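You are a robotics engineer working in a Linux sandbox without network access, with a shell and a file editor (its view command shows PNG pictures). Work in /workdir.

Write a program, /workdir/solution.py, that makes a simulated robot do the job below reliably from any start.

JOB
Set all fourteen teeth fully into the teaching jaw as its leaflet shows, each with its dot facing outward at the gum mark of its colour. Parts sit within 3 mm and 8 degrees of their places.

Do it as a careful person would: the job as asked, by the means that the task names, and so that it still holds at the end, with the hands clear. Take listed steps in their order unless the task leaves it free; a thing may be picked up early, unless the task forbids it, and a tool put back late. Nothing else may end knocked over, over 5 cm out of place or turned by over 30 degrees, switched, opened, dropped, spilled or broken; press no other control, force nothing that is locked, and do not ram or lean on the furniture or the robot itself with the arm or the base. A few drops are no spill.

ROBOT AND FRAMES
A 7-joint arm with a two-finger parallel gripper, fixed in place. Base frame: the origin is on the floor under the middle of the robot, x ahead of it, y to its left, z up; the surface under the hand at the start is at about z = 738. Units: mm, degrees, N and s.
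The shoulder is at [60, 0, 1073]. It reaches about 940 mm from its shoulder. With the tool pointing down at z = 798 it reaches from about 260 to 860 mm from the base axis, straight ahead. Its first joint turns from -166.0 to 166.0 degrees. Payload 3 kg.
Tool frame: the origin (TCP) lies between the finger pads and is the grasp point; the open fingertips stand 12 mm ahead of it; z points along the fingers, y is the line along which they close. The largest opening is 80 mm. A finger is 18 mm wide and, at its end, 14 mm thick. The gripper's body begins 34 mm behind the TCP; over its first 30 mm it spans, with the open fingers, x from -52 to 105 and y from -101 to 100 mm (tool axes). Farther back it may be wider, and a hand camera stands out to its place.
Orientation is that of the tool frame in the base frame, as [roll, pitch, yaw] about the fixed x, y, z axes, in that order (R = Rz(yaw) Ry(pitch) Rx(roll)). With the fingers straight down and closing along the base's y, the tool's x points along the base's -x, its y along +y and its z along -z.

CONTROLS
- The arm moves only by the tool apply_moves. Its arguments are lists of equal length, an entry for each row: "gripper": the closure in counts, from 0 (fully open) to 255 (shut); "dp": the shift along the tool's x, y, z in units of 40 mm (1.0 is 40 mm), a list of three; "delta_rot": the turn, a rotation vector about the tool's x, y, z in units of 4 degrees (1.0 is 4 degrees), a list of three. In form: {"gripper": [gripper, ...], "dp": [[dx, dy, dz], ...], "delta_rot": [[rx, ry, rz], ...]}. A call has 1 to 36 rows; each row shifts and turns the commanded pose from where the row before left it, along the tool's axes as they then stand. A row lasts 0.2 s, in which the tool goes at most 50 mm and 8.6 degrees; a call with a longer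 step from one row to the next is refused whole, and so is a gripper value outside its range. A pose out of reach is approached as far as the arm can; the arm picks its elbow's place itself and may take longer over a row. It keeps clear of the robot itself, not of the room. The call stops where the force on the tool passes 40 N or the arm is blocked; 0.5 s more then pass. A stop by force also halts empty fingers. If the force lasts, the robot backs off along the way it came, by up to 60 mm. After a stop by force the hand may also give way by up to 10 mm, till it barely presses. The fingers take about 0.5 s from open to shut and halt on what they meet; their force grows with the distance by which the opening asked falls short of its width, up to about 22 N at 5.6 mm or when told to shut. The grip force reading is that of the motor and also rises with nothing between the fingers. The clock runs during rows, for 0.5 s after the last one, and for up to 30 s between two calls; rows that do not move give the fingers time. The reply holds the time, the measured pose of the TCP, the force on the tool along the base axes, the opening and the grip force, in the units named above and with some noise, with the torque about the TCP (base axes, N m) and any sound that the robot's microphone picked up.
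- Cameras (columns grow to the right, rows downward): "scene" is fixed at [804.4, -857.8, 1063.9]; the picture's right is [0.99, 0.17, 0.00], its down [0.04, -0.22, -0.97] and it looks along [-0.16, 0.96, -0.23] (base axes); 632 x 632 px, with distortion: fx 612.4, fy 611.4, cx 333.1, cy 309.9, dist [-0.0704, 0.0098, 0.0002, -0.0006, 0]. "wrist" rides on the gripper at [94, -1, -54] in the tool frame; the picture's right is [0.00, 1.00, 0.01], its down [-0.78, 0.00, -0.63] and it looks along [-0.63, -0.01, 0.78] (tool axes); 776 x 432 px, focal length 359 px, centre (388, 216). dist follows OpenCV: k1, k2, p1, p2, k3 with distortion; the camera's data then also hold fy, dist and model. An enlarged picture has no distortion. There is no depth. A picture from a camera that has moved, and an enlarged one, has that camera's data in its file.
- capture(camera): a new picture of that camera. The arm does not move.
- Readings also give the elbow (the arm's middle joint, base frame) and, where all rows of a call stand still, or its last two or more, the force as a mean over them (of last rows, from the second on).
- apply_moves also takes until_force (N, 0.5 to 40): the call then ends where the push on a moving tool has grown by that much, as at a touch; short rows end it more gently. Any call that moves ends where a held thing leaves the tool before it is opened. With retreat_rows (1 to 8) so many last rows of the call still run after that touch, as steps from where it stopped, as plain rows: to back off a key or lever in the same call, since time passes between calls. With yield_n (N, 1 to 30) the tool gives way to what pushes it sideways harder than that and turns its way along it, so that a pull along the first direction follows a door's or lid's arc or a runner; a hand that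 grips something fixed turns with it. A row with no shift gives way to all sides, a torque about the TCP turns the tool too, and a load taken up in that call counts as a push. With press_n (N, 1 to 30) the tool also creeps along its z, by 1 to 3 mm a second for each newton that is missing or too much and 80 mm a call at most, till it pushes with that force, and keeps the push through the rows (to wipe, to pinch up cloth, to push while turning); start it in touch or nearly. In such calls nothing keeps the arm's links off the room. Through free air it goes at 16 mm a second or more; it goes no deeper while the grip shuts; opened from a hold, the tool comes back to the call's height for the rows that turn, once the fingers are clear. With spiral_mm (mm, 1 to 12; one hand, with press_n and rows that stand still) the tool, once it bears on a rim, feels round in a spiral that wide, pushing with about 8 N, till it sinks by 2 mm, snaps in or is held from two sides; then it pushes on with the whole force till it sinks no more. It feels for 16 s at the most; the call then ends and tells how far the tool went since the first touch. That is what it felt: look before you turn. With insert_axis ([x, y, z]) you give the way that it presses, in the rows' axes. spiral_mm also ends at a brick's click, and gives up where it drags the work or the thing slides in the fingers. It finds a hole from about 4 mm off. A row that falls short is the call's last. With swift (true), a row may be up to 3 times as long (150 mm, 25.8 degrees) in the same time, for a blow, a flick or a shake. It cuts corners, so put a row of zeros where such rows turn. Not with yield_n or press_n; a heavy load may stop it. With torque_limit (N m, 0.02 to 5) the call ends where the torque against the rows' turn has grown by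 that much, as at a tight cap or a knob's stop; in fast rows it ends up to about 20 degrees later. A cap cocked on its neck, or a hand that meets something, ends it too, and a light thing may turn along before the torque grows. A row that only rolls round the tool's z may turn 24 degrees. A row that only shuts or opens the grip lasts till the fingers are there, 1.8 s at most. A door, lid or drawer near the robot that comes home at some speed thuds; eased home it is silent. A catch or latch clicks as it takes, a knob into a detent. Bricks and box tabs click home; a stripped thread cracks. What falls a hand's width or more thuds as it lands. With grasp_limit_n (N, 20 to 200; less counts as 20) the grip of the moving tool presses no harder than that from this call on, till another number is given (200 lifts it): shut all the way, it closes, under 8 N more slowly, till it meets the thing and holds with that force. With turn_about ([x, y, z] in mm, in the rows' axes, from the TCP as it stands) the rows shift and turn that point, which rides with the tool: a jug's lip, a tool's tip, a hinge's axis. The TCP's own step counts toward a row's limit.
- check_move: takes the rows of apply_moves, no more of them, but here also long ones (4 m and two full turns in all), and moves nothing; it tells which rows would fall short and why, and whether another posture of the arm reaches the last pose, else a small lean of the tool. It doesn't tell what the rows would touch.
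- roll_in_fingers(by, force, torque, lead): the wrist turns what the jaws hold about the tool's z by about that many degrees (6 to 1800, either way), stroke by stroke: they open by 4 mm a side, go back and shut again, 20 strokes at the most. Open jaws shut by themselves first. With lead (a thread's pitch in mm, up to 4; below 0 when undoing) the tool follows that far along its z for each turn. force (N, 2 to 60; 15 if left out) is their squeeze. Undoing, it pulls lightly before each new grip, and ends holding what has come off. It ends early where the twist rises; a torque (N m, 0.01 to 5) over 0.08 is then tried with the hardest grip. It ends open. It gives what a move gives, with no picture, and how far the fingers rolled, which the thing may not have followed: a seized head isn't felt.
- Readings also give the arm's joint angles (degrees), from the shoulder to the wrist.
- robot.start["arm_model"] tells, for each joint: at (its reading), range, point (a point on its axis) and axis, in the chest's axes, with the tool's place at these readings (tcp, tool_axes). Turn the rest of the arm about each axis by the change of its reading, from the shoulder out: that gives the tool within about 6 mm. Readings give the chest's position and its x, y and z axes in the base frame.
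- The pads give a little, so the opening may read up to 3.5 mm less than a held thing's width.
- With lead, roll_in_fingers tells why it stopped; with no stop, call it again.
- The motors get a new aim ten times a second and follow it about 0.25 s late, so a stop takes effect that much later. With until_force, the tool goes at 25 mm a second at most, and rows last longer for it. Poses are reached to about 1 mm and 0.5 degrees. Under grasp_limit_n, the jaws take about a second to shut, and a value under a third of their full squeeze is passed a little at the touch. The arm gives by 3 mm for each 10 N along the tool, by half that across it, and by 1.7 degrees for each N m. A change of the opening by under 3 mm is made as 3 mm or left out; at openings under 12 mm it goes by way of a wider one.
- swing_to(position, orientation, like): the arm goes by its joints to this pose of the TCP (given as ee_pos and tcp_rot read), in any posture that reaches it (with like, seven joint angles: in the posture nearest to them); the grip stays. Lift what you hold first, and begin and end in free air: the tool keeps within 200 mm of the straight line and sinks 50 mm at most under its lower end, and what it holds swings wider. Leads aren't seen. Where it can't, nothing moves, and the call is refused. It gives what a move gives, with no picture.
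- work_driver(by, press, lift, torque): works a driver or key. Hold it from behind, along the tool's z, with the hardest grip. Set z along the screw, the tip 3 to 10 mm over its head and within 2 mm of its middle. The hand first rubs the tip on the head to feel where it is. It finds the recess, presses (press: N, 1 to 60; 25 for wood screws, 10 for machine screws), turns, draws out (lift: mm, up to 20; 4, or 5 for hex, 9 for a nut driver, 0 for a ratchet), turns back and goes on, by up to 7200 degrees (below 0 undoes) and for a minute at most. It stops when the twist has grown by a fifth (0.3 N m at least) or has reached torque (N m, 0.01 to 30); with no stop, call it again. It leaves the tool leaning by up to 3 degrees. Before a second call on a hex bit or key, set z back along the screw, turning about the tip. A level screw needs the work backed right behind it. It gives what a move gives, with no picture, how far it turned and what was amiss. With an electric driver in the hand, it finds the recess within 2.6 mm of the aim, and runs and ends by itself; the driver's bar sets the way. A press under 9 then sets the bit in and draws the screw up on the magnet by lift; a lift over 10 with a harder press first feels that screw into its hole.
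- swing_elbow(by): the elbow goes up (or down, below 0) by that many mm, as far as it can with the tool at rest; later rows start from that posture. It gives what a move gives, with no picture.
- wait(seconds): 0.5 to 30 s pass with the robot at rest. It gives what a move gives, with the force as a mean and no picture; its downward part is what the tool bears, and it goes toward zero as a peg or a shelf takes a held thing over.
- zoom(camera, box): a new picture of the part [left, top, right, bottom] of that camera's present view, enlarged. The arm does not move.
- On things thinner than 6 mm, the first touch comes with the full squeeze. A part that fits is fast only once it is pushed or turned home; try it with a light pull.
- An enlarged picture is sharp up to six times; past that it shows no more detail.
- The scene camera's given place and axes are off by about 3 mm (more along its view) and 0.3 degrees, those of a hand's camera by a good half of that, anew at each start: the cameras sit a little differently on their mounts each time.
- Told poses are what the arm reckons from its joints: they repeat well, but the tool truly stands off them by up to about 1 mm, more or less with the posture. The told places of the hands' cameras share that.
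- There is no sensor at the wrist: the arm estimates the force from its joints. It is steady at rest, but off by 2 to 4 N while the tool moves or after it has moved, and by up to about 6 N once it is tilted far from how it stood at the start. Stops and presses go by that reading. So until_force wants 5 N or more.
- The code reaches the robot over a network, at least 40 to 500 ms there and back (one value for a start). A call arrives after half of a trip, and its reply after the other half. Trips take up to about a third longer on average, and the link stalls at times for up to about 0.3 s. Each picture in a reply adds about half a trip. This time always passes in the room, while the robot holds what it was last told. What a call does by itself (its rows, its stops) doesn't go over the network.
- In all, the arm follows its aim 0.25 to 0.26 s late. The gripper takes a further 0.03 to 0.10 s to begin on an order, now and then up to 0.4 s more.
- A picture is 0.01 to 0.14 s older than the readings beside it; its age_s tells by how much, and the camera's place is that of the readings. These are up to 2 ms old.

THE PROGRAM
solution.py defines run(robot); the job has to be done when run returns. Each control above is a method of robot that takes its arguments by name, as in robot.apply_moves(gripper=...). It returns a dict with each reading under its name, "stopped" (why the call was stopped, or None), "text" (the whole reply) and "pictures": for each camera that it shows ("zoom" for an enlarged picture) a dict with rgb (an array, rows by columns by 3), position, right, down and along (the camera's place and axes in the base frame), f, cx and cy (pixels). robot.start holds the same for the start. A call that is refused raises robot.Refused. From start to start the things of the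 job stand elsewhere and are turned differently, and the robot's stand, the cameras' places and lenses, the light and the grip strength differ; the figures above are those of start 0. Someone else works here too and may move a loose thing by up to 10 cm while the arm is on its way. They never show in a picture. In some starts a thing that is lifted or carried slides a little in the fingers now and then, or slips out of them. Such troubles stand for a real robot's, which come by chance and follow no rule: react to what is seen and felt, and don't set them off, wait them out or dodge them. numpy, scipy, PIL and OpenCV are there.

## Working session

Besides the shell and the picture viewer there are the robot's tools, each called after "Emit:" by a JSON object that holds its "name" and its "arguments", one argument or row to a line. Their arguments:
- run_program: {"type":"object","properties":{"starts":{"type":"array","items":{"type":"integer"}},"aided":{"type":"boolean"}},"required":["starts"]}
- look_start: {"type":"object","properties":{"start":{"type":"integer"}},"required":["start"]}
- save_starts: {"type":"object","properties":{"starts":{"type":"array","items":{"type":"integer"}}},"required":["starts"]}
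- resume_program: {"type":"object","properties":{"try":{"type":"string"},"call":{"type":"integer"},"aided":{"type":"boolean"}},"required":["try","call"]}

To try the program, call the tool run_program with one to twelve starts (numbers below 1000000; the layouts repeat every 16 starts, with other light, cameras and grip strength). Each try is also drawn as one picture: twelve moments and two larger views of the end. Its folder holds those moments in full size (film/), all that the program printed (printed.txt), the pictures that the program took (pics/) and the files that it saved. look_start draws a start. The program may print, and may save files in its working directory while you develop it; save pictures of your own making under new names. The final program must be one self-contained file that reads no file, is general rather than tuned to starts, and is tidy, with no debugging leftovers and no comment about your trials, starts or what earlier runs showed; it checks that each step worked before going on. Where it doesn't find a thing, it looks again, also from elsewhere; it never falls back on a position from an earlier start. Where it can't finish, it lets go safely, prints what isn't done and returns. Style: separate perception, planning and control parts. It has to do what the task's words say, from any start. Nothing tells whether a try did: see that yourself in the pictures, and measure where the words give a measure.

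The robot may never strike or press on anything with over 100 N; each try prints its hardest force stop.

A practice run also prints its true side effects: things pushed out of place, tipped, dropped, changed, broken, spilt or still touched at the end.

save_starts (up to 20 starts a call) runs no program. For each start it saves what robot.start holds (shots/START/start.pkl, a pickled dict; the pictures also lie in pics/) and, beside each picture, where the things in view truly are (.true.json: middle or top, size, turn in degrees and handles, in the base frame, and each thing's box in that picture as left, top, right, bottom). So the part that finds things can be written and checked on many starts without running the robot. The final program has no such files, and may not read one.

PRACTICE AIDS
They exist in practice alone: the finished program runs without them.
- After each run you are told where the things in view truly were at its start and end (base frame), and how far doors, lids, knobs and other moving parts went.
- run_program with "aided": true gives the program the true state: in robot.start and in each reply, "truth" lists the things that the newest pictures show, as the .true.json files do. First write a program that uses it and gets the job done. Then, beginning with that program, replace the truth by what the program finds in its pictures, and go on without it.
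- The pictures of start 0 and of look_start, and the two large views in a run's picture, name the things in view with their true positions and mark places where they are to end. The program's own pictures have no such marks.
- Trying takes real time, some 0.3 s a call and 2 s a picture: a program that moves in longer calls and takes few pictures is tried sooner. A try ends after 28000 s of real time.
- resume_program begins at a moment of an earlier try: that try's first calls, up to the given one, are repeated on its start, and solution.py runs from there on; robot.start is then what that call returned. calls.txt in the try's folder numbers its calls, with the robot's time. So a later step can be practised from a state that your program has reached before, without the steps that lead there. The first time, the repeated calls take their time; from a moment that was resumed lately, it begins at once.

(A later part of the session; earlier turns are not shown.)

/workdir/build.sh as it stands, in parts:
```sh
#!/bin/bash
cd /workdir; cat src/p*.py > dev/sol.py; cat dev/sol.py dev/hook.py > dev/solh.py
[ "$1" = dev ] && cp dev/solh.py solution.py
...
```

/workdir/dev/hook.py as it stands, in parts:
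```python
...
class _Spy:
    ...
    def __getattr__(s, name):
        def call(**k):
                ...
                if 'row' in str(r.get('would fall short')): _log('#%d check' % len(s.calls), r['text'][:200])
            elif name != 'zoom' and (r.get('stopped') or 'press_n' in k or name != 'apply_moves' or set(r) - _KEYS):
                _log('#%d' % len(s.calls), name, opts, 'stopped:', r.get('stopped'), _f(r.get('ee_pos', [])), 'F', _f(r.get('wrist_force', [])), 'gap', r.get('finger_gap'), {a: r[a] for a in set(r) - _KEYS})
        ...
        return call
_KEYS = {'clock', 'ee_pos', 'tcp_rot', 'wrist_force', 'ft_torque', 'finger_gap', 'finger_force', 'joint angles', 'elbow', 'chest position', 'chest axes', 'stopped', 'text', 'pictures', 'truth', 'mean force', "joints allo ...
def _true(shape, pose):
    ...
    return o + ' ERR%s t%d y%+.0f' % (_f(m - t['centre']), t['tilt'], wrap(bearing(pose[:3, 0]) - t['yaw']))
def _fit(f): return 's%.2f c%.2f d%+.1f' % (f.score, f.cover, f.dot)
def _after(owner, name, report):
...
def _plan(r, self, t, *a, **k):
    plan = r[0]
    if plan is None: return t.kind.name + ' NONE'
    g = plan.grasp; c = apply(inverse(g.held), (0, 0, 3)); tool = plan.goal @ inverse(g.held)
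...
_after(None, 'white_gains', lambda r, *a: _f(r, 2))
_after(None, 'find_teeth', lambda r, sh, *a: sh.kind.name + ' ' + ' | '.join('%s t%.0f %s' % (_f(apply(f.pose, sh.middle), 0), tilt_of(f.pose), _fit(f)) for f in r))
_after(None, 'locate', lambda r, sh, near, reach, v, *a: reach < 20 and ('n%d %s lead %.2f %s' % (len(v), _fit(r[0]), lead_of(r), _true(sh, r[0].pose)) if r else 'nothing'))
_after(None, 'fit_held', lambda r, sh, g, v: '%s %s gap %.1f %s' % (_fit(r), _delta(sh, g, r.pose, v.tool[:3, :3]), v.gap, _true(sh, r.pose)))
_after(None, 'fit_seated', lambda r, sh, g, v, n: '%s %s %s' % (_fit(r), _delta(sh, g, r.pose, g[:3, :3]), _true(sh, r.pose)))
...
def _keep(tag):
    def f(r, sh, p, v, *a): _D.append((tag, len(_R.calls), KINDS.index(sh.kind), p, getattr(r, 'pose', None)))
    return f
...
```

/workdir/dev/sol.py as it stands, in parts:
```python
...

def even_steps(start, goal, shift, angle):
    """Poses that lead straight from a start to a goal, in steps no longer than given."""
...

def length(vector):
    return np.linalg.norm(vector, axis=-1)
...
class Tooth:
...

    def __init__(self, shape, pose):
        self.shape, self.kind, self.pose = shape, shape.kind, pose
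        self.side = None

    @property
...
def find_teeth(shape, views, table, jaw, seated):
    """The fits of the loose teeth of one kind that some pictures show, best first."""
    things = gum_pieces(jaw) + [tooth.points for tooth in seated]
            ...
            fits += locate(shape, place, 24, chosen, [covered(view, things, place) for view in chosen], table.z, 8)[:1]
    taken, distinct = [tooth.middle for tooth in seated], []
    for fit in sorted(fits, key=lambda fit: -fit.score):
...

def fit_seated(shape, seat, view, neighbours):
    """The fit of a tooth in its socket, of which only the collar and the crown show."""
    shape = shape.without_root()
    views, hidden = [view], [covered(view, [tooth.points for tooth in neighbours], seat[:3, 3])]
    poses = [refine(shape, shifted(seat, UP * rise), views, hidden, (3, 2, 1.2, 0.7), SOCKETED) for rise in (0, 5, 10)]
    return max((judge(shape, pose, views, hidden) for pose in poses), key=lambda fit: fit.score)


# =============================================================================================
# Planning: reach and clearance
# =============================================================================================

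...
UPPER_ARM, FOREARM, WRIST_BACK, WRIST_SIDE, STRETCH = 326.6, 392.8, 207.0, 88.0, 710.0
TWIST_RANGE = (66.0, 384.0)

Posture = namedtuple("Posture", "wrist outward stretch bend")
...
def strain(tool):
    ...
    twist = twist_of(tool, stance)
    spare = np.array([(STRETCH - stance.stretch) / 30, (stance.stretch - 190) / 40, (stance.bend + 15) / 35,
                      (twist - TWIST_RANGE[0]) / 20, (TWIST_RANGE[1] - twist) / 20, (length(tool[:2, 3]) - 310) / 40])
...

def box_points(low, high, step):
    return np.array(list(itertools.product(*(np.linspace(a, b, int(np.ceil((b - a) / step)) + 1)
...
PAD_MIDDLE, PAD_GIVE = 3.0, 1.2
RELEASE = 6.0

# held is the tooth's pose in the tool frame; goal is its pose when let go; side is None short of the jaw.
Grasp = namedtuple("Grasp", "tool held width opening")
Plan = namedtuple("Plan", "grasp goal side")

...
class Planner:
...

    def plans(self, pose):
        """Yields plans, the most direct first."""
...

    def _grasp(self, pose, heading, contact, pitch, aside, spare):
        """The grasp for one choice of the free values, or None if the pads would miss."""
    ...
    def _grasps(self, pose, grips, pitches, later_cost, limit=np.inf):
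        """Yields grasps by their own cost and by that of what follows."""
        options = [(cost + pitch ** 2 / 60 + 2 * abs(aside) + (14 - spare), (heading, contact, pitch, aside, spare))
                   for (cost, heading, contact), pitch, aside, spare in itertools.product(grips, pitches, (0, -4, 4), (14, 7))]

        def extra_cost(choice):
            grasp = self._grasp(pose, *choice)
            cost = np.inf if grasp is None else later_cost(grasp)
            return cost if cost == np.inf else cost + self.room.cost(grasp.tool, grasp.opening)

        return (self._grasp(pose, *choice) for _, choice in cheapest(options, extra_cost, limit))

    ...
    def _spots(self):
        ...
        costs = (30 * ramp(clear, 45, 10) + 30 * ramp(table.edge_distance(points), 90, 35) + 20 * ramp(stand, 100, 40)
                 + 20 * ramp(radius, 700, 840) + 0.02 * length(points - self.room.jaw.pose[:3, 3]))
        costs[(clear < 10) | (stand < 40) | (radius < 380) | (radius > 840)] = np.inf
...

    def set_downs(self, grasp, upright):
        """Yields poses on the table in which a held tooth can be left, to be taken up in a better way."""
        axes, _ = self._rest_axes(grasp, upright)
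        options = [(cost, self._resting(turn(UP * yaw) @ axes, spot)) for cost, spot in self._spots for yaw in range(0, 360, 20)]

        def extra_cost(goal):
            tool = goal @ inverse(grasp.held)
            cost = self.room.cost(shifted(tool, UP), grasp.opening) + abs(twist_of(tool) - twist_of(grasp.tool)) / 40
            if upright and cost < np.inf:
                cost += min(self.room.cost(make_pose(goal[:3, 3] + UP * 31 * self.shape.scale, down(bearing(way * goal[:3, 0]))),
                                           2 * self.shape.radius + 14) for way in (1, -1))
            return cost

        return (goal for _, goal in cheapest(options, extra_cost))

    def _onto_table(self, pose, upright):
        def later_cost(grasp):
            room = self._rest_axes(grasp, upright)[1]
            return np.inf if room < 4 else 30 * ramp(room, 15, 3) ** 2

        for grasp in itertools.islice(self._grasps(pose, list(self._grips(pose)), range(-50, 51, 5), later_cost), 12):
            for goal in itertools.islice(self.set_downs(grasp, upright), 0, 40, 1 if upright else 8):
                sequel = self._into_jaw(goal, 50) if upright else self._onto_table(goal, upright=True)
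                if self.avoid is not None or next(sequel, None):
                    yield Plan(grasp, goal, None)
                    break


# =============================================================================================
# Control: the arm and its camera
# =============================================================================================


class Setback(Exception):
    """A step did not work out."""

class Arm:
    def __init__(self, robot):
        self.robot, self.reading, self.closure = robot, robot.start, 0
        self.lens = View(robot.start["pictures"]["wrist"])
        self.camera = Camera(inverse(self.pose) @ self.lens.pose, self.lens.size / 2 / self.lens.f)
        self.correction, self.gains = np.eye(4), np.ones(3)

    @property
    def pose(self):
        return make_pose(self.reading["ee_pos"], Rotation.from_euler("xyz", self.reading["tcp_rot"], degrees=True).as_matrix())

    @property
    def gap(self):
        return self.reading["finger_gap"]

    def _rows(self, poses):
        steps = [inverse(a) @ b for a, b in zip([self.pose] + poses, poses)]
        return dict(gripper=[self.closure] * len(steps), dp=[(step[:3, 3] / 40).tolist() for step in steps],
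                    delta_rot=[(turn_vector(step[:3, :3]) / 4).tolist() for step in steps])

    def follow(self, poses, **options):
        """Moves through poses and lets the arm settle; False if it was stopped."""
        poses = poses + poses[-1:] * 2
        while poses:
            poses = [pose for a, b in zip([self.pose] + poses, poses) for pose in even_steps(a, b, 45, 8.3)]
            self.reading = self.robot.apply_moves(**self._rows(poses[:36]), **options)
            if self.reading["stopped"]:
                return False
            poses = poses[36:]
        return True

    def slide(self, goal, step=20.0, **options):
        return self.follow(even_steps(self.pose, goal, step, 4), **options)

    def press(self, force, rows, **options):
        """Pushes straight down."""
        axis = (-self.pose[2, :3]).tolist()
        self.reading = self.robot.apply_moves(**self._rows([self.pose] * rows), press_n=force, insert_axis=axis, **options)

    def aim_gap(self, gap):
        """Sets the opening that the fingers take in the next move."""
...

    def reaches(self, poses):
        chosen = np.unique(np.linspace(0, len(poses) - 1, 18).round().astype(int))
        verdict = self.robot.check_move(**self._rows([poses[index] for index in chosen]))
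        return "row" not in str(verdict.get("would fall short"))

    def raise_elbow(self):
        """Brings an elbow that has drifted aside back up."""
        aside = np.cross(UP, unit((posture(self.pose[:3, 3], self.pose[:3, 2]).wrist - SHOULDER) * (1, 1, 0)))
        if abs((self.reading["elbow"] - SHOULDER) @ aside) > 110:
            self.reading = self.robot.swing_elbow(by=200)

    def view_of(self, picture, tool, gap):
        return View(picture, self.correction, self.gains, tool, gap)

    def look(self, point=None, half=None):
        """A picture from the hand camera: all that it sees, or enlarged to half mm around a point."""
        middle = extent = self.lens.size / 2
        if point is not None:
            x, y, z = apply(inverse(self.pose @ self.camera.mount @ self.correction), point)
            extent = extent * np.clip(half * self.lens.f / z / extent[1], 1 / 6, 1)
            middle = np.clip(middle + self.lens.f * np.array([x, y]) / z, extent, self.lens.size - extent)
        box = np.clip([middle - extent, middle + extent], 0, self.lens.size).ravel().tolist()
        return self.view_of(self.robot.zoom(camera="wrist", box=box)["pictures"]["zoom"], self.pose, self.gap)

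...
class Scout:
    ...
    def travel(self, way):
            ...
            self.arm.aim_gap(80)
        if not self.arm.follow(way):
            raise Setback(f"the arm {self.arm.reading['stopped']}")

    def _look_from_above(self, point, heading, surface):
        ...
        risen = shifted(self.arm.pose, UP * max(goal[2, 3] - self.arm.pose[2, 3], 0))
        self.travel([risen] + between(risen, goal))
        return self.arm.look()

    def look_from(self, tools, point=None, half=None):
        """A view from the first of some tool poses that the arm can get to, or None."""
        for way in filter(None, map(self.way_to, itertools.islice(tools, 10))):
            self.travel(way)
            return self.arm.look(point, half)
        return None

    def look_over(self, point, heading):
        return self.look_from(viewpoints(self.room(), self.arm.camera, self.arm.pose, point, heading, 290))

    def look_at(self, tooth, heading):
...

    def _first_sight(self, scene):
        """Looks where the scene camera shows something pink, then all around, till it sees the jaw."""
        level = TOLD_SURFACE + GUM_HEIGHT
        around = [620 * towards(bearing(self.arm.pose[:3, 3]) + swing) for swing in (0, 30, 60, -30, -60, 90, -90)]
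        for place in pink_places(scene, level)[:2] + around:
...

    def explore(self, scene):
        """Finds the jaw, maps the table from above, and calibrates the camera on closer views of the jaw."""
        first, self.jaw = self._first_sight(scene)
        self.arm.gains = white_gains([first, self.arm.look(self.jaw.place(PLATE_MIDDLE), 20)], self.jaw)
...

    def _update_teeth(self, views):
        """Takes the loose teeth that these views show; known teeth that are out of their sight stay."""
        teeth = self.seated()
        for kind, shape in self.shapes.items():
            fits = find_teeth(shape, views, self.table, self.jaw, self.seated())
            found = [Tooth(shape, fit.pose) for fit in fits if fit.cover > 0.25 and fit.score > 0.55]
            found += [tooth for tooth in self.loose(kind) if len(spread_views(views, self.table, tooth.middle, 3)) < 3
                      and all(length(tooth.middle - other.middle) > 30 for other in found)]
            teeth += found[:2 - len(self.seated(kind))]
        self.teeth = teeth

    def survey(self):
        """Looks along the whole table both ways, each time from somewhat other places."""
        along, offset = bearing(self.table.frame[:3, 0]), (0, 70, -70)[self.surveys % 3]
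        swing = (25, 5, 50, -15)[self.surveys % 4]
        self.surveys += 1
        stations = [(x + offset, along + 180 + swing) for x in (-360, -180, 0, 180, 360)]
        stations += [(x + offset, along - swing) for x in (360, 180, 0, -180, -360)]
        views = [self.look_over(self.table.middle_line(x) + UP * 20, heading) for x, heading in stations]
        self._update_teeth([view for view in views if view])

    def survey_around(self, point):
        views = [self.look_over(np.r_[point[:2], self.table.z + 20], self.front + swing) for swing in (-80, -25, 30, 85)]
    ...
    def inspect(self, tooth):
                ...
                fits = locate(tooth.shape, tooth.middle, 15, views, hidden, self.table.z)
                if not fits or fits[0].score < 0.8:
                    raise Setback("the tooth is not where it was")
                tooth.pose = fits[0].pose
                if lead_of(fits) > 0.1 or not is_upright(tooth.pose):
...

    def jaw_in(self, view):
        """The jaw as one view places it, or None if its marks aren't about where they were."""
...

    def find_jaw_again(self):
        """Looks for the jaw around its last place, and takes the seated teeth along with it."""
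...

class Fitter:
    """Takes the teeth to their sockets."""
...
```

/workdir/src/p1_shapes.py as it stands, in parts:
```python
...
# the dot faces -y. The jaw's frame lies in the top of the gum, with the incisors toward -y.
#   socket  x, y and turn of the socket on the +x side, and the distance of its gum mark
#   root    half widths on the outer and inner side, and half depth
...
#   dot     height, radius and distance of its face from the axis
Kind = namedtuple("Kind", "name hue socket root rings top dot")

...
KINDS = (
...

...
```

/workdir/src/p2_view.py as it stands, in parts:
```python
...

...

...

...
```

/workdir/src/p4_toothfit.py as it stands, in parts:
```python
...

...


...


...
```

```bash
cd /workdir && cp -r src src_bak_010 && cat dev/ed.py && python - <<'E'
import sys; sys.path.insert(0,'dev')
from ed import edit
edit('p0', ('def even_steps','def length'), '''def even_steps(start, goal, shift, angle, least=1):
    """Poses that lead straight from a start to a goal, in steps no longer than given."""
    way, swing = goal[:3, 3] - start[:3, 3], turn_vector(start[:3, :3].T @ goal[:3, :3])
    count = int(np.ceil(max(length(way) / shift, length(swing) / angle, least)))
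    return [make_pose(start[:3, 3] + t * way, start[:3, :3] @ turn(t * swing)) for t in np.arange(1, count + 1) / count]


''')
edit('p1', '#   socket  x, y','#   hues    the range of its paint\'s hue, also in the light that the pink gum throws back\n#   socket  x, y',
 '"name hue socket','"name hues socket', '"small incisor", 2,','"small incisor", (-8, 11),','"large incisor", 30,','"large incisor", (18, 36),',
 '"canine", 52,','"canine", (41, 62),','"small premolar", 139,','"small premolar", (92, 160),','"large premolar", 213,','"large premolar", (196, 240),',
 '"large molar", 272,','"large molar", (252, 302),')
edit('p2', ('    @cached_property\n    def ivory','    @cached_property\n    def pink'), '''    @cached_property
    def exposure(self):
        return np.clip(np.median(self.hsv[2][::8, ::8]) / 120, 0.9, 1.4)

    @cached_property
    def ivory(self):
        red, green, blue = cv2.split(self.rgb)
        _, saturation, value = self.hsv
        return (ramp((red - blue) / (red + green + blue + 1), 0.0, 0.02) * ramp(saturation, 0.45, 0.33)
                * ramp((red - green) / (red + 1), 0.2, 0.12) * ramp(value, 35, 55))

''', '''            if kind.hue is None:
                match = ramp(value, 42, 24) * ramp(saturation * value, 24, 16)
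            else:
                width = 9 if kind.hue < 90 else 20
                match = (ramp(np.abs(wrap(hue - kind.hue)), width + 5, width)
                         * ramp(saturation, 0.42, 0.6) * ramp(value, 16, 30))
''','''            value = value / self.exposure
            if kind.hues is None:
                purplish = self.rgb[..., ::2].min(2) - self.rgb[..., 1]
                match = ramp(value, 42, 24) * ramp(saturation * value, 24, 16) * ramp(purplish, 5, 2)
            else:
                astray = np.abs(wrap(hue - sum(kind.hues) / 2)) - (kind.hues[1] - kind.hues[0]) / 2
                match = ramp(astray, 5, 0) * ramp(saturation, 0.42, 0.6) * ramp(value, 16, 30)
''')
edit('p4','"pose score cover dot"','"pose score cover edge"','SLID = (6, 1, 6, 10, 20, 5)','SLID = (2, 0.5, 2, 1.5, 4, 1)\nSWUNG = (6, 1, 6, 15, 20, 10)',
 'return Fit(pose, cover + np.mean(edges) + 0.15 * dot, cover, dot)\n','''return Fit(pose, cover + np.mean(edges) + 0.15 * dot, cover, np.mean(edges))


def presence(fit):
    """Above 0 for a real tooth. Card and shadow may have a tooth's colours, but not its edges."""
    return fit.edge + 0.3 * fit.cover - 0.45
''')
edit('p6','''    def __init__(self, shape, pose):
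        self.shape, self.kind, self.pose = shape, shape.kind, pose
        self.side = None
''','''    def __init__(self, shape, pose):
        self.shape, self.kind, self.pose, self.side = shape, shape.kind, pose, None
''',
'"""The fits of the loose teeth of one kind that some pictures show, best first."""','"""The fits of what looks like loose teeth of one kind in some pictures."""',
('    taken, distinct = [tooth','def fit_seated'), '''    return fits


def still_there(shape, pose, view, hidden):
    """Whether a picture shows a tooth within 3 mm of a pose."""
    poses = [pose, refine(shape, pose, [view], [hidden], (4, 3, 2, 1.2, 0.7), NUDGED)]
    return any(length(seen[:3, 3] - pose[:3, 3]) < 3 and presence(judge(shape, seen, [view], [hidden])) > -0.1 for seen in poses)


def fit_held(shape, guess, view, trust):
    """The pose of a tooth in the fingers. The less the trust (0 to 1) in the guess, the sooner it counts as slid."""
    views, hidden, axes = [view], [view.fingers_at(view.gap + 4)], view.tool[:3, :3]
    starts = [(0.0, guess, GRIPPED, (2, 1.2, 0.7)), (0.11 * trust, guess, SLID, (3, 2, 1.2, 0.7, 0.7, 0.5))]
    for swing, (x, z) in itertools.product(np.vstack([np.zeros(3), 20 * np.eye(3), -20 * np.eye(3)]), ((0, 0), (4, 4), (-4, -4))):
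        pose = shifted(turned(guess, turn(axes @ swing), view.tool[:3, 3]), axes @ (x, 0, z))
        starts.append((0.1 + 0.25 * trust, pose, SWUNG, (4, 3, 2, 1.2, 0.7, 0.7)))
    fits = [(doubt, judge(shape, refine(shape, pose, views, hidden, reaches, spread, axes, 0.8), views, hidden))
            for doubt, pose, spread, reaches in starts]
    best = max(fits, key=lambda entry: entry[1].score - entry[0])[1]
    return best.pose if presence(best) > -0.1 else guess


''')
edit('p7','(stance.bend + 15) / 35','stance.bend / 25','''def box_points(low''','''class Linkage:
    """The arm's joints. Along a way the robot turns them as little as it can, so their course can be foretold."""

    def __init__(self, start):
        model, chest = start["arm_model"], make_pose(start["chest position"], np.transpose(start["chest axes"]))
        self.axes, self.pivots = unit(model["axis"] @ chest[:3, :3].T), apply(chest, model["point"])
        self.at, self.tool = np.array(model["at"]), chest @ make_pose(model["tcp"], np.transpose(model["tool_axes"]))
        # The wide margin of the fifth joint keeps the wrist from turning over.
        self.low, self.high = np.transpose(model["range"]) + np.outer((1, -1), (8, 5, 8, 3, 40, 8, 6))

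    def forward(self, joints):
        """The tool's pose, and how it changes with each joint."""
        frame, axes, pivots = np.eye(4), [], []
        for axis, pivot, angle in zip(self.axes, self.pivots, joints - self.at):
            axes.append(frame[:3, :3] @ axis)
            pivots.append(apply(frame, pivot))
            frame = frame @ turned(np.eye(4), turn(axis * angle), pivot)
        tool = frame @ self.tool
        return tool, np.c_[np.radians(np.cross(axes, tool[:3, 3] - pivots)), axes].T

    def solve(self, joints, goal, free=1):
        for _ in range(3):
            tool, jacobian = self.forward(joints)
            miss = np.r_[goal[:3, 3] - tool[:3, 3], turn_vector(goal[:3, :3] @ tool[:3, :3].T)]
            joints = joints + np.linalg.pinv(jacobian * free) @ miss
        return joints

    def paced(self, joints, poses):
        """A way, without its start, in rows that suit every joint; None if a joint would whirl or near its end."""
        low, high = np.minimum(self.low, joints - 1), np.maximum(self.high, joints + 1)
        rows = poses[:1]
        for pose in in_rows(poses):
            before, joints = joints, self.solve(joints, pose)
            haste = np.abs(joints - before).max() / JOINT_STEP
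            if haste > 4 or (joints < low).any() or (joints > high).any():
                return None
            rows += even_steps(rows[-1], pose, *ROW_STEP, max(haste, 1))
        return rows[1:]

    def straightening(self, joints):
        """Postures, a little apart and all with the tool where it is, that bring the elbow upright."""
        tool, postures = self.forward(joints)[0], []
        for third in np.linspace(joints[2], 0, int(abs(joints[2]) / 3) + 2)[1:]:
            before, joints = joints, self.solve(np.r_[joints[:2], third, joints[3:]], tool, np.arange(7) != 2)
            beyond = (joints < np.minimum(self.low, before)) | (joints > np.maximum(self.high, before))
            if beyond.any() or np.abs(joints - before).max() > JOINT_STEP:
                break
            postures.append(joints)
        return postures[::-6][::-1]


def in_rows(poses):
    """A way, without its start, in steps that one row can make."""
    return [pose for a, b in zip(poses, poses[1:]) for pose in even_steps(a, b, *ROW_STEP)]


def box_points(low''','TWIST_RANGE = (66.0, 384.0)\n','TWIST_RANGE = (70.0, 380.0)\nROW_STEP, JOINT_STEP = (45.0, 8.3), 11.0\n')
E
./build.sh && cat dev/t_plan.py
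```

```text
def edit(p,*pairs):
    p=__import__('glob').glob('/workdir/src/'+p+'*')[0] if '/' not in p else p
    s=open(p).read()
    for a,b in zip(pairs[::2],pairs[1::2]):
        if isinstance(a,tuple):
            assert s.count(a[0])==1,(p,a[0],s.count(a[0])); i=s.index(a[0]); j=s.index(a[1],i+1) if a[1] else len(s); s=s[:i]+b+s[j:]
        else:
            assert s.count(a)==1,(p,a,s.count(a)); s=s.replace(a,b)
    open(p,'w').write(s)
import sys,pickle,time,os; sys.path.insert(0,'dev')
from sol import *; from data import *
np.set_printoptions(precision=0,suppress=True,linewidth=170)
def world(s):
    T,jaw,V=views(s); tb=Table(V[:5],jaw); f=f'/tmp/w{s}.pkl'
    if not os.path.exists(f):
        o=[]
        for i,(kind,name) in enumerate(zip(KINDS,NAMES)):
            sh=ToothShape(kind,jaw.scale)
            for t in [t for t in T if t['name']==name]:
                c=np.array(t['centre'])
                if t['tilt']<3: p=make_pose([*c[:2],jaw.table+t['foot_top_z'][0]-T[0]['foot_top_z'][0]],turn(UP*t['yaw']))
                else:
                    vs=spread_views(V[:10],tb,c,4); p=locate(sh,c,10,vs,[v.fingers for v in vs],tb.z)[0].pose
                o.append((i,p))
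        pickle.dump(o,open(f,'wb'))
    return tb,jaw,[Tooth(ToothShape(KINDS[i],jaw.scale),p) for i,p in pickle.load(open(f,'rb'))]
def describe(t,plan):
    g=plan.grasp; c=apply(inverse(g.held),(0,0,3)); tool=plan.goal@inverse(g.held)
    return 'h%2d phi%3d pitch%+3d open+%d -> %s tilt%d toolpitch%+3d'%(c[2]/t.shape.scale,bearing(np.abs(g.held[1,:2])),np.degrees(np.arcsin(g.tool[2,0])),g.opening-g.width,plan.side or plan.goal[:2,3],tilt_of(plan.goal),np.degrees(np.arcsin(tool[2,0])))
if __name__=='__main__':
  for s in map(int,sys.argv[1:]):
    tb,jaw,teeth=world(s); print('start',s,len(teeth))
    for t in teeth:
        for k in range(4):
            t0=time.time(); room=Room(tb,jaw,[o for o in teeth if o is not t]); plan=next(Planner(room,t.shape).plans(t.pose),None); dt=time.time()-t0
            if plan is None: print('  ',t.kind.name,t.middle,int(tilt_of(t.pose)),'NO PLAN %.1fs'%dt); t.side=({1,-1}-{o.side for o in teeth if o.kind is t.kind}).pop(); t.pose=jaw.seat(t.kind,t.side); break
            t0=time.time(); r=route(room,plan.grasp.tool,shifted(plan.goal@inverse(plan.grasp.held),UP*55),plan.grasp.width,apply(plan.grasp.held,t.shape.points)); dr=time.time()-t0
            if not plan.side or r is None or dt>1 or dr>1 or abs(plan.grasp.tool[2,0])>.05: print('  ',t.kind.name,t.middle,int(tilt_of(t.pose)),describe(t,plan),'%.1fs'%dt,r and len(r),'%.1fs'%dr)
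            t.pose,t.side=plan.goal,plan.side
            if t.side: break
```

```bash
cd /workdir && python - <<'E'
import sys; sys.path.insert(0,'dev')
from ed import edit
edit('p8', ('    def plans(self','    def _grasp(self'), '''    def options(self, pose):
        """Yields grasps, the most direct first, each with the places (goal, side) that it can take the tooth to."""
        if self.avoid is None:
            yield from self._into_jaw(pose, EASY)
        yield from self._onto_table(pose, upright=True)
        if self.avoid is None:
            yield from self._into_jaw(pose, np.inf)
        if not is_upright(pose):
            yield from self._onto_table(pose, upright=False)

    def _grips(self, pose, square):
        """(cost, closing heading, contact in the tooth's frame) of the ways to squeeze a tooth with level fingers."""
        first = bearing(pose[:3, 1]) if abs(pose[2, 2]) > 0.98 else bearing(pose[:3, 2]) + 90
        for heading in first + np.arange(0, 360, 15):
            x, y, z = np.abs(towards(heading) @ pose[:3, :3])
            askew, cornered = np.degrees(np.arcsin(min(z, 1))), 45 - abs(bearing((x, y)) - 45)
            if askew > 78 and not square:
                yield 25, heading, self.shape.middle
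            elif askew < (12 if square else 31):
                heights = ((0, 28), (2, 31), (10, 34)) if pose[2, 2] > 0.8 else ((0, 28), (4, 24), (6, 32), (20, 17), (30, 9))
                for cost, height in heights:
                    yield cost + askew + 0.4 * cornered * abs(pose[2, 2]), heading, UP * height * self.shape.scale

''',
'''        """Yields grasps by their own cost and by that of what follows."""''','''        """Yields the best grasp for each orientation, by their own cost and by that of what follows."""''',
'''        def extra_cost(choice):
            grasp = self._grasp(pose, *choice)
''','''        taken = set()

        def extra_cost(choice):
            grasp = None if choice[:2] in taken else self._grasp(pose, *choice)
''',
'(heading, contact, pitch, aside, spare))\n','(heading, pitch, contact, aside, spare))\n',
'(14, 7))]\n\n','(14, 7))]\n',
'def _grasp(self, pose, heading, contact, pitch,','def _grasp(self, pose, heading, pitch, contact,',
('        return (self._grasp(pose, *choice) for','    @cached_property'), '''        for _, choice in cheapest(options, extra_cost, limit):
            if choice[:2] not in taken:
                taken.add(choice[:2])
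                yield self._grasp(pose, *choice)

    def _seating_cost(self, grasp, side):
        seat = self.room.jaw.seat(self.shape.kind, side)
        toward_teeth = grasp.held[0, 0] * side < 0
        return self.room.cost(seat @ inverse(grasp.held), grasp.width + RELEASE, snug=True) + 4 * toward_teeth

    def _into_jaw(self, pose, limit):
        """Between its neighbours a tooth can only be held by its outer and inner face."""
        def later_cost(grasp):
            return min((self._seating_cost(grasp, side) for side in self.sides), default=np.inf)

        if is_upright(pose):
            grips = [grip for grip in self._grips(pose, square=True) if abs(towards(grip[1]) @ pose[:3, 1]) > 0.99]
            for grasp in self._grasps(pose, grips, range(-30, 31, 6), later_cost, limit):
                sides = sorted((self._seating_cost(grasp, side), side) for side in self.sides)
                yield grasp, iter([(self.room.jaw.seat(self.shape.kind, side), side) for cost, side in sides if cost < np.inf])

''',
'20 * ramp(radius, 700, 840) +','20 * ramp(radius, 700, 840) + 20 * ramp(radius, 520, 400)\n                 +',
('    def set_downs(self',''), '''    def set_downs(self, grasp, upright):
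        """Yields poses on the table in which a held tooth can be left, the easiest first, and no two alike."""
        axes, _ = self._rest_axes(grasp, upright)
        options = [(cost, (yaw, self._resting(turn(UP * yaw) @ axes, spot))) for cost, spot in self._spots for yaw in range(0, 360, 20)]
        taken = []

        def extra_cost(choice):
            goal = choice[1]
            tool = goal @ inverse(grasp.held)
            cost = self.room.cost(shifted(tool, UP), grasp.opening) + abs(twist_of(tool) - twist_of(grasp.tool)) / 40
            if upright and cost < np.inf:
                cost += min(self.room.cost(make_pose(goal[:3, 3] + UP * 31 * self.shape.scale, down(bearing(way * goal[:3, 0]))),
                                           2 * self.shape.radius + 14) for way in (1, -1))
            return cost

        for _, (yaw, goal) in cheapest(options, extra_cost):
            if all(abs(wrap(yaw - other)) > 30 or length(goal[:3, 3] - place) > 100 for other, place in taken):
                taken.append((yaw, goal[:3, 3]))
                yield goal

    def _leads_on(self, goal):
        """Whether a tooth that is left in this pose can be taken a step further."""
        sequels = self._into_jaw(goal, EASY) if is_upright(goal) else self._onto_table(goal, upright=True)
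        return self.avoid is not None or any(next(places, None) for _, places in sequels)

    def _onto_table(self, pose, upright):
        def later_cost(grasp):
            room = self._rest_axes(grasp, upright)[1]
            return np.inf if room < 4 else 30 * ramp(room, 15, 3) ** 2

        grips = list(self._grips(pose, square=upright))
        for grasp in itertools.islice(self._grasps(pose, grips, range(-50, 51, 5), later_cost), 16):
            yield grasp, ((goal, None) for goal in itertools.islice(self.set_downs(grasp, upright), 16) if self._leads_on(goal))
''','RELEASE = 6.0\n','RELEASE = 6.0\nEASY = 50.0\n',
'Plan = namedtuple("Plan", "grasp goal side")','Plan = namedtuple("Plan", "approach grasp goal side")')

edit('p9', ('class Arm:','    def aim_gap'), '''class Arm:
    def __init__(self, robot):
        self.robot, self.reading, self.closure = robot, robot.start, 0
        self.linkage = Linkage(robot.start)
        self.lens = View(robot.start["pictures"]["wrist"])
        self.camera = Camera(inverse(self.pose) @ self.lens.pose, self.lens.size / 2 / self.lens.f)
        self.correction, self.gains = np.eye(4), np.ones(3)

    @property
    def pose(self):
        return make_pose(self.reading["ee_pos"], Rotation.from_euler("xyz", self.reading["tcp_rot"], degrees=True).as_matrix())

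    @property
    def joints(self):
        return np.array(self.reading["joint angles"])

    @property
    def gap(self):
        return self.reading["finger_gap"]

    @property
    def shut(self):
        return self.gap < 4

    def _call(self, control, **arguments):
        try:
            return control(**arguments)
        except self.robot.Refused as refusal:
            raise Setback(f"the robot refused: {refusal}") from refusal

    def _rows(self, poses):
        steps = [inverse(a) @ b for a, b in zip([self.pose] + poses, poses)]
        return dict(gripper=[self.closure] * len(steps), dp=[(step[:3, 3] / 40).tolist() for step in steps],
                    delta_rot=[(turn_vector(step[:3, :3]) / 4).tolist() for step in steps])

    def follow(self, poses, **options):
        """Moves through poses and lets the arm settle; False if it was stopped."""
        poses = poses + poses[-1:] * 2
        while poses:
            poses = self.linkage.paced(self.joints, [self.pose] + poses) or in_rows([self.pose] + poses)
            self.reading = self._call(self.robot.apply_moves, **self._rows(poses[:36]), **options)
            if self.reading["stopped"]:
                return False
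            poses = poses[36:]
        return True

    def slide(self, goal, step=20.0, **options):
        return self.follow(even_steps(self.pose, goal, step, 4), **options)

    def press(self, force, rows, **options):
        """Pushes straight down."""
        self.reading = self._call(self.robot.apply_moves, **self._rows([self.pose] * rows), press_n=force,
                                  insert_axis=(-self.pose[2, :3]).tolist(), **options)

''', ('    def reaches(self','    def view_of'), '''    def reaches(self, poses):
        """Whether the joints can follow a way, and the arm keeps clear of itself on it."""
        if self.linkage.paced(self.joints, [self.pose] + poses) is None:
            return False
        chosen = np.unique(np.linspace(0, len(poses) - 1, 24).round().astype(int))
        try:
            verdict = self.robot.check_move(**self._rows([poses[index] for index in chosen]))
        except self.robot.Refused:
            return False
        return "row" not in str(verdict.get("would fall short"))

    def straighten(self):
        """Takes out the elbow's sideways drift, which builds up as the hand turns to and fro."""
        place = dict(position=self.reading["ee_pos"], orientation=self.reading["tcp_rot"])
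        if abs(self.joints[2]) > 20:
            for joints in self.linkage.straightening(self.joints):
                self.reading = self._call(self.robot.swing_to, **place, like=joints.tolist())
                if self.reading["stopped"]:
                    raise Setback(f"the arm {self.reading['stopped']}")

''', 'return self.view_of(self.robot.zoom(camera="wrist", box=box)["pictures"]["zoom"], self.pose, self.gap)',
'return self.view_of(self._call(self.robot.zoom, camera="wrist", box=box)["pictures"]["zoom"], self.pose, self.gap)',
'''        self.travel([risen] + between(risen, goal))
''','''        self.travel([risen] + between(risen, goal))
        self.arm.straighten()
''',
('    def look_from(self','    def look_over'), '''    def look_from(self, tools, point=None, half=None):
        """A view from the first of some tool poses that the arm can get to, or None."""
        for way in filter(None, map(self.way_to, itertools.islice(tools, 25))):
            self.travel(way)
            self.arm.straighten()
            return self.arm.look(point, half)
        return None

''',
('    def _update_teeth','    def survey(self'), '''    def _update_teeth(self, views):
        """Adds the loose teeth that some views show. Of two fits in one place, the clearer or newer one counts."""
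        fits = [(presence(fit), Tooth(shape, fit.pose)) for kind, shape in self.shapes.items() if len(self.seated(kind)) < 2
                for fit in find_teeth(shape, views, self.table, self.jaw, self.seated())]
        least = -0.04 * ((self.surveys - 1) % 4)
        found = [tooth for merit, tooth in sorted(fits, key=lambda entry: -entry[0]) if merit > least]
        teeth = self.seated()
        for tooth in found + self.loose():
            if len(self.seated(tooth.kind)) < 2 and all(length(tooth.middle - other.middle) > 14 for other in teeth):
                teeth.append(tooth)
        self.teeth = teeth

    def lose(self, tooth, how):
        """Forgets a tooth that is not where it was believed to be."""
        self.teeth.remove(tooth)
        self.held = None
        return Setback(f"a {tooth.kind.name} {how}")

''',
'''                if not fits or fits[0].score < 0.8:
                    raise Setback("the tooth is not where it was")
''','''                if not fits or presence(fits[0]) < 0:
                    raise self.lose(tooth, "is not where it was")
''',
'''        if not self.arm.follow(way):
            raise''','''        arrived = self.arm.follow(way)
        if self.held and self.arm.shut:
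            raise self.lose(self.held, "has slipped out of the fingers")
        if not arrived:
            raise''',
('    def jaw_in(self','    def find_jaw_again'), '''    def socket_fit(self, tooth, view):
        """The fit of a tooth in its socket, or None if the view doesn't show it there."""
        others = [other for other in self.seated() if other is not tooth]
        fit = view and fit_seated(tooth.shape, tooth.pose, view, others)
        return fit if fit and presence(fit) > -0.05 else None

    def jaw_in(self, view):
        """The jaw as one view places it, or None if it shows no marks about where they were."""
        seen = find_marks(view, self.jaw, 4, covered(view, [tooth.points for tooth in self.teeth]))
        offsets = view.on_level(seen.pixels, self.jaw.pose[2, 3]) - self.jaw.place(MARKS[seen.marks])
        if not len(offsets) or np.median(length(offsets)) > 2.5:
            return None
        return Jaw(shifted(self.jaw.pose, np.median(offsets, 0)), self.jaw.scale)

''',
('class Fitter:',''), '''OVER_SEAT, OVER_TABLE = 54.0, 18.0
MOST_SETBACKS = 25


class Fitter:
    """Takes the teeth to their sockets."""

    def __init__(self, arm, scout):
        self.arm, self.scout = arm, scout
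        self.setbacks, self.trouble_spot = 0, None

    def _plan(self, tooth, avoid):
        """The first plan that the arm can follow from end to end, or None."""
        room = self.scout.room(without=tooth)
        for grasp, places in Planner(room, tooth.shape, avoid).options(tooth.pose):
            approach = self.scout.way_to(hover_over(grasp.tool, tooth.points))
            for goal, side in places if approach else ():
                release = goal @ inverse(grasp.held)
                over = shifted(release, UP * (OVER_SEAT * room.jaw.scale if side else OVER_TABLE))
                carry = route(room, grasp.tool, over, grasp.width, apply(grasp.held, tooth.shape.points))
                if carry and self.arm.reaches(approach + [grasp.tool] + carry + [release]):
                    return Plan(approach, grasp, goal, side)
        return None

    def _pick(self, tooth, plan, views):
        """Grips a tooth, after a last look at it."""
        arm, scout, grasp = self.arm, self.scout, plan.grasp
        scout.travel(plan.approach)
        views = views + [arm.look(tooth.middle, 36)]
        hidden = [scout.hidden_from(view, tooth) for view in views]
        if not still_there(tooth.shape, tooth.pose, views[-1], hidden[-1]):
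            raise scout.lose(tooth, "has been moved")
        pose = settle(tooth.shape, tooth.pose, views, hidden, (2, 1.2, 0.7))
        tool = shifted(grasp.tool, apply(pose, tooth.shape.middle) - tooth.middle)
        arm.set_gap(grasp.opening)
        if not arm.slide(tool, until_force=12) and arm.pose[2, 3] > tool[2, 3] + 3:
            raise Setback(f"the fingers met something beside a {tooth.kind.name}")
        held = inverse(arm.pose) @ tool @ grasp.held
        held[1, 3] = grasp.held[1, 3]
        arm.set_gap(0)
        if abs(arm.gap + PAD_GIVE - grasp.width) > 5:
            raise Setback(f"the fingers did not close on the {tooth.kind.name}")
        scout.held, scout.grasp = tooth, Grasp(arm.pose, held, arm.gap + PAD_GIVE, grasp.opening)

    def _carry(self, goal, trust):
        """Brings the held tooth to a pose, sees how it sits in the fingers, and returns the tool's pose in its frame."""
        arm, scout, tooth = self.arm, self.scout, self.scout.held
        scout.travel(scout.way_to(goal @ inverse(scout.grasp.held)))
        guess = arm.pose @ scout.grasp.held
        tooth.pose = fit_held(tooth.shape, guess, arm.look(apply(guess, UP * tooth.shape.root_length), 30), trust)
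        scout.grasp = scout.grasp._replace(tool=arm.pose, held=inverse(arm.pose) @ tooth.pose)
        return inverse(scout.grasp.held)

    def _let_go(self, opening):
        self.arm.set_gap(opening)
        self.scout.held = None
        self.arm.slide(shifted(self.arm.pose, UP * 48))

    def _set_down(self, goal):
        tooth, grip = self.scout.held, self._carry(shifted(goal, UP * OVER_TABLE), trust=0.4)
        if self.arm.slide(shifted(goal, UP * 8) @ grip, until_force=10):
            self.arm.slide(shifted(goal, -UP * 1.5) @ grip, 1.5, until_force=8)
        self._let_go(self.scout.grasp.opening)
        tooth.pose = goal

    def _push_home(self, side, trust):
        """One try at putting the held tooth into its socket; False if it is still out of it and in the fingers."""
        arm, scout, kind = self.arm, self.scout, self.scout.held.kind
        over, depth = UP * OVER_SEAT * scout.jaw.scale, SOCKET_DEPTH * scout.jaw.scale
        grip = self._carry(shifted(scout.jaw.seat(kind, side), over), trust)
        jaw = scout.jaw_in(arm.look())
        if jaw is None:
            scout.find_jaw_again()
            jaw, grip = scout.jaw, self._carry(shifted(scout.jaw.seat(kind, side), over), trust)
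        home = jaw.seat(kind, side) @ grip
        arm.slide(shifted(home, 0.94 * over))
        if arm.slide(shifted(home, UP * (depth + 4)), until_force=10):
            arm.slide(shifted(home, -UP * 1.5), 2.0, until_force=12)
            if 1.0 < arm.pose[2, 3] - home[2, 3] < depth - 2:
                arm.press(15, 10, yield_n=3)
        rise = arm.pose[2, 3] - home[2, 3]
        if rise < depth / 2 or arm.shut:
            return True
        arm.slide(shifted(arm.pose, over - UP * rise), 8)
        return False

    def _press_down(self, tooth, rise):
        """Pushes a tooth that stands proud home with the shut fingers."""
        top = tooth.pose[:3, 3] + UP * (tooth.shape.height + rise + 45)
        tools = [make_pose(top, down(bearing(way * tooth.pose[:3, 0]))) for way in (1, -1)]
        self.scout.travel(next(filter(None, map(self.scout.way_to, tools)), None))
        self.arm.set_gap(0)
        self.arm.slide(shifted(self.arm.pose, -UP * (35 + rise)), 2.0, until_force=12)
        self._let_go(0)

    def confirm(self, tooth, view=None):
        """Makes sure that a tooth sits fully in its socket."""
        for swing in (0, 50, -50, 0):
            fit = self.scout.socket_fit(tooth, view or self.scout.look_at(tooth, bearing(-tooth.pose[:3, 1]) + swing))
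            if is_home(tooth, fit):
                return
            if fit:
                self._press_down(tooth, fit.pose[2, 3] - tooth.pose[2, 3])
            view = None
        raise self.scout.lose(tooth, "is not home in its socket")

    def _insert(self, side):
        scout, tooth = self.scout, self.scout.held
        if not any(self._push_home(side, trust) for trust in (1, 0, 0)):
            raise Setback(f"the {tooth.kind.name} does not go in")
        self._let_go(scout.grasp.width + RELEASE)
        tooth.pose, tooth.side = scout.jaw.seat(tooth.kind, side), side
        self.confirm(tooth, self.arm.look(apply(tooth.pose, UP * 30 * scout.jaw.scale), 34))

    def _advance(self, tooth, avoid=None):
        """Takes a tooth one step on: into its socket, or to a place from where it can go there."""
        views = self.scout.inspect(tooth)
        plan = self._plan(tooth, avoid)
        if plan is None:
            return False
        self._pick(tooth, plan, views)
        if plan.side:
            self._insert(plan.side)
        else:
            self._set_down(plan.goal)
        return True

    def _make_room(self, tooth):
        """Moves the nearest other tooth that can be moved away from one that can't be got at."""
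        others = sorted(self.scout.loose(), key=lambda other: length(other.middle - tooth.middle))[1:]
        if not any(self._advance(other, tooth.middle) for other in others if length(other.middle - tooth.middle) < 140):
            raise Setback(f"there is no way to take the {tooth.kind.name}")

    def free_hand(self):
        """Sets down what the hand holds, and lifts the hand clear."""
        arm, scout = self.arm, self.scout
        if scout.held:
            planner = Planner(scout.room(), scout.held.shape)
            for upright in (True, False):
                for goal in itertools.islice(planner.set_downs(scout.grasp, upright), 20):
                    if scout.way_to(shifted(goal, UP * OVER_TABLE) @ inverse(scout.grasp.held)):
                        self._set_down(goal)
                        return
            arm.slide(shifted(arm.pose, UP * (scout.table.z + 15 - arm.pose[2, 3])), 4, until_force=8)
        if scout.held or arm.pose[2, 3] < scout.table.z + 90:
            self._let_go(arm.gap + RELEASE)

    def _recover(self):
        """After a setback, frees the hand and sees how things stand now."""
        self.free_hand()
        self.scout.find_jaw_again()
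        self.scout.survey_around(self.trouble_spot)
        self.trouble_spot = None

    def _note(self, setback, tooth):
        print(f"Setback: {setback}.")
        self.setbacks += 1
        self.trouble_spot = self.arm.pose[:3, 3] if tooth is None or self.arm.closure else tooth.middle

    def fit_pair(self, kind):
        """Carries out one step of the leaflet."""
        scout, searches = self.scout, 0
        for _ in range(20):
            if len(scout.seated(kind)) == 2 or self.setbacks > MOST_SETBACKS:
                return
            tooth = None
            try:
                if self.trouble_spot is not None:
                    self._recover()
                tooth = min(scout.loose(kind), default=None,
                            key=lambda tooth: length(tooth.middle - self.arm.pose[:3, 3]) + 10 * tilt_of(tooth.pose))
                if tooth is None:
                    if searches == 3:
                        return
                    searches += 1
                    scout.survey()
                elif not self._advance(tooth):
                    self._make_room(tooth)
            except Setback as setback:
                self._note(setback, tooth)

    def review(self):
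        """Looks the jaw over from three sides, and takes a closer look at each tooth that is not clearly home."""
        scout = self.scout
        doubtful, tooth = scout.seated(), None
        try:
            scout.find_jaw_again()
            for swing in (-70, 70, 0):
                view = scout.look_over(scout.jaw.pose[:3, 3], scout.front + swing, 105 * scout.jaw.scale)
                doubtful = [tooth for tooth in doubtful if not is_home(tooth, scout.socket_fit(tooth, view))]
            for tooth in doubtful:
                self.confirm(tooth)
        except Setback as setback:
            self._note(setback, tooth)


def attempt(step, tries):
    """Whether a step works out within so many tries."""
    for _ in range(tries):
        try:
            step()
            return True
        except Setback as setback:
            print(f"Setback: {setback}.")
    return False


def run(robot):
    arm = Arm(robot)
    scout = Scout(arm)
    fitter = Fitter(arm, scout)
    if attempt(scout.explore, 3):
        attempt(scout.take_stock, 2)
        for _ in range(2):
            if scout.missing():
                for kind in KINDS:
                    fitter.fit_pair(kind)
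                attempt(fitter.free_hand, 3)
                fitter.review()
    print(f"Not done; not in the jaw: {', '.join(scout.missing())}." if scout.missing() else "All fourteen teeth are home.")
''',
'''    def look_over(self, point, heading):
        return self.look_from(viewpoints(self.room(), self.arm.camera, self.arm.pose, point, heading, 290))
''','''    def look_over(self, point, heading, half=None):
        return self.look_from(viewpoints(self.room(), self.arm.camera, self.arm.pose, point, heading, 290), point, half)
''','''        if point is not None:
            x, y, z''','''        if half:
            x, y, z''',
'    def _first_sight(self, scene):','    def _first_sight(self):',
'        level = TOLD_SURFACE + GUM_HEIGHT\n','        level, scene = TOLD_SURFACE + GUM_HEIGHT, View(self.arm.robot.start["pictures"]["scene"])\n',
'def explore(self, scene):','def explore(self):','self._first_sight(scene)','self._first_sight()',
'''    @property
    def front(self):''','''    def missing(self):
        """The names of the teeth that the jaw still lacks."""
        return [kind.name for kind in KINDS for _ in range(2 - len(self.seated(kind)))]

    @property
    def front(self):''',
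'''    def survey_around(self''','''    def take_stock(self):
        self.survey()
        if any(len(self.loose(kind)) < 2 for kind in KINDS):
            self.survey()

    def survey_around(self''')
edit('p6',('def fit_seated',''),'''def fit_seated(shape, seat, view, neighbours):
    """The fit of a tooth in its socket, of which only the collar and the crown show."""
    shape = shape.without_root()
    views, hidden = [view], [covered(view, [tooth.points for tooth in neighbours], seat[:3, 3])]
    poses = [refine(shape, shifted(seat, UP * rise), views, hidden, (3, 2, 1.2, 0.7), SOCKETED) for rise in (0, 5, 10)]
    return max((judge(shape, pose, views, hidden) for pose in poses), key=lambda fit: fit.score)


def is_home(tooth, fit):
    return fit is not None and fit.pose[2, 3] - tooth.pose[2, 3] < 2.0
''')
edit('p9','\n\nOVER_SEAT, OVER','\nOVER_SEAT, OVER')
edit('dev/hook.py','''    plan = r[0]
''','''    plan = r
''',"'s%.2f c%.2f d%+.1f' % (f.score, f.cover, f.dot)","'s%.2f c%.2f p%+.2f' % (f.score, f.cover, presence(f))",
"_fit(f)) for f in r))","_fit(f)) for f in r if presence(f) > -0.15))",
"""lambda r, sh, g, v: '%s %s gap %.1f %s' % (_fit(r), _delta(sh, g, r.pose, v.tool[:3, :3]), v.gap, _true(sh, r.pose)))""",
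"""lambda r, sh, g, v, t: '%s %s gap %.1f %s' % (_fit(judge(sh, r, [v], [v.fingers_at(v.gap + 4)])), _delta(sh, g, r, v.tool[:3, :3]), v.gap, _true(sh, r)))""",
"getattr(r, 'pose', None)","r if isinstance(r, np.ndarray) else getattr(r, 'pose', None)",
"'mean force', ","'mean force', 'stops so far', ",
"or name != 'apply_moves' or","or (name == 'swing_to' and np.abs(np.subtract(r['joint angles'], k['like'])).max() > 4) or")
E
./build.sh
```

```text
(no output)
```

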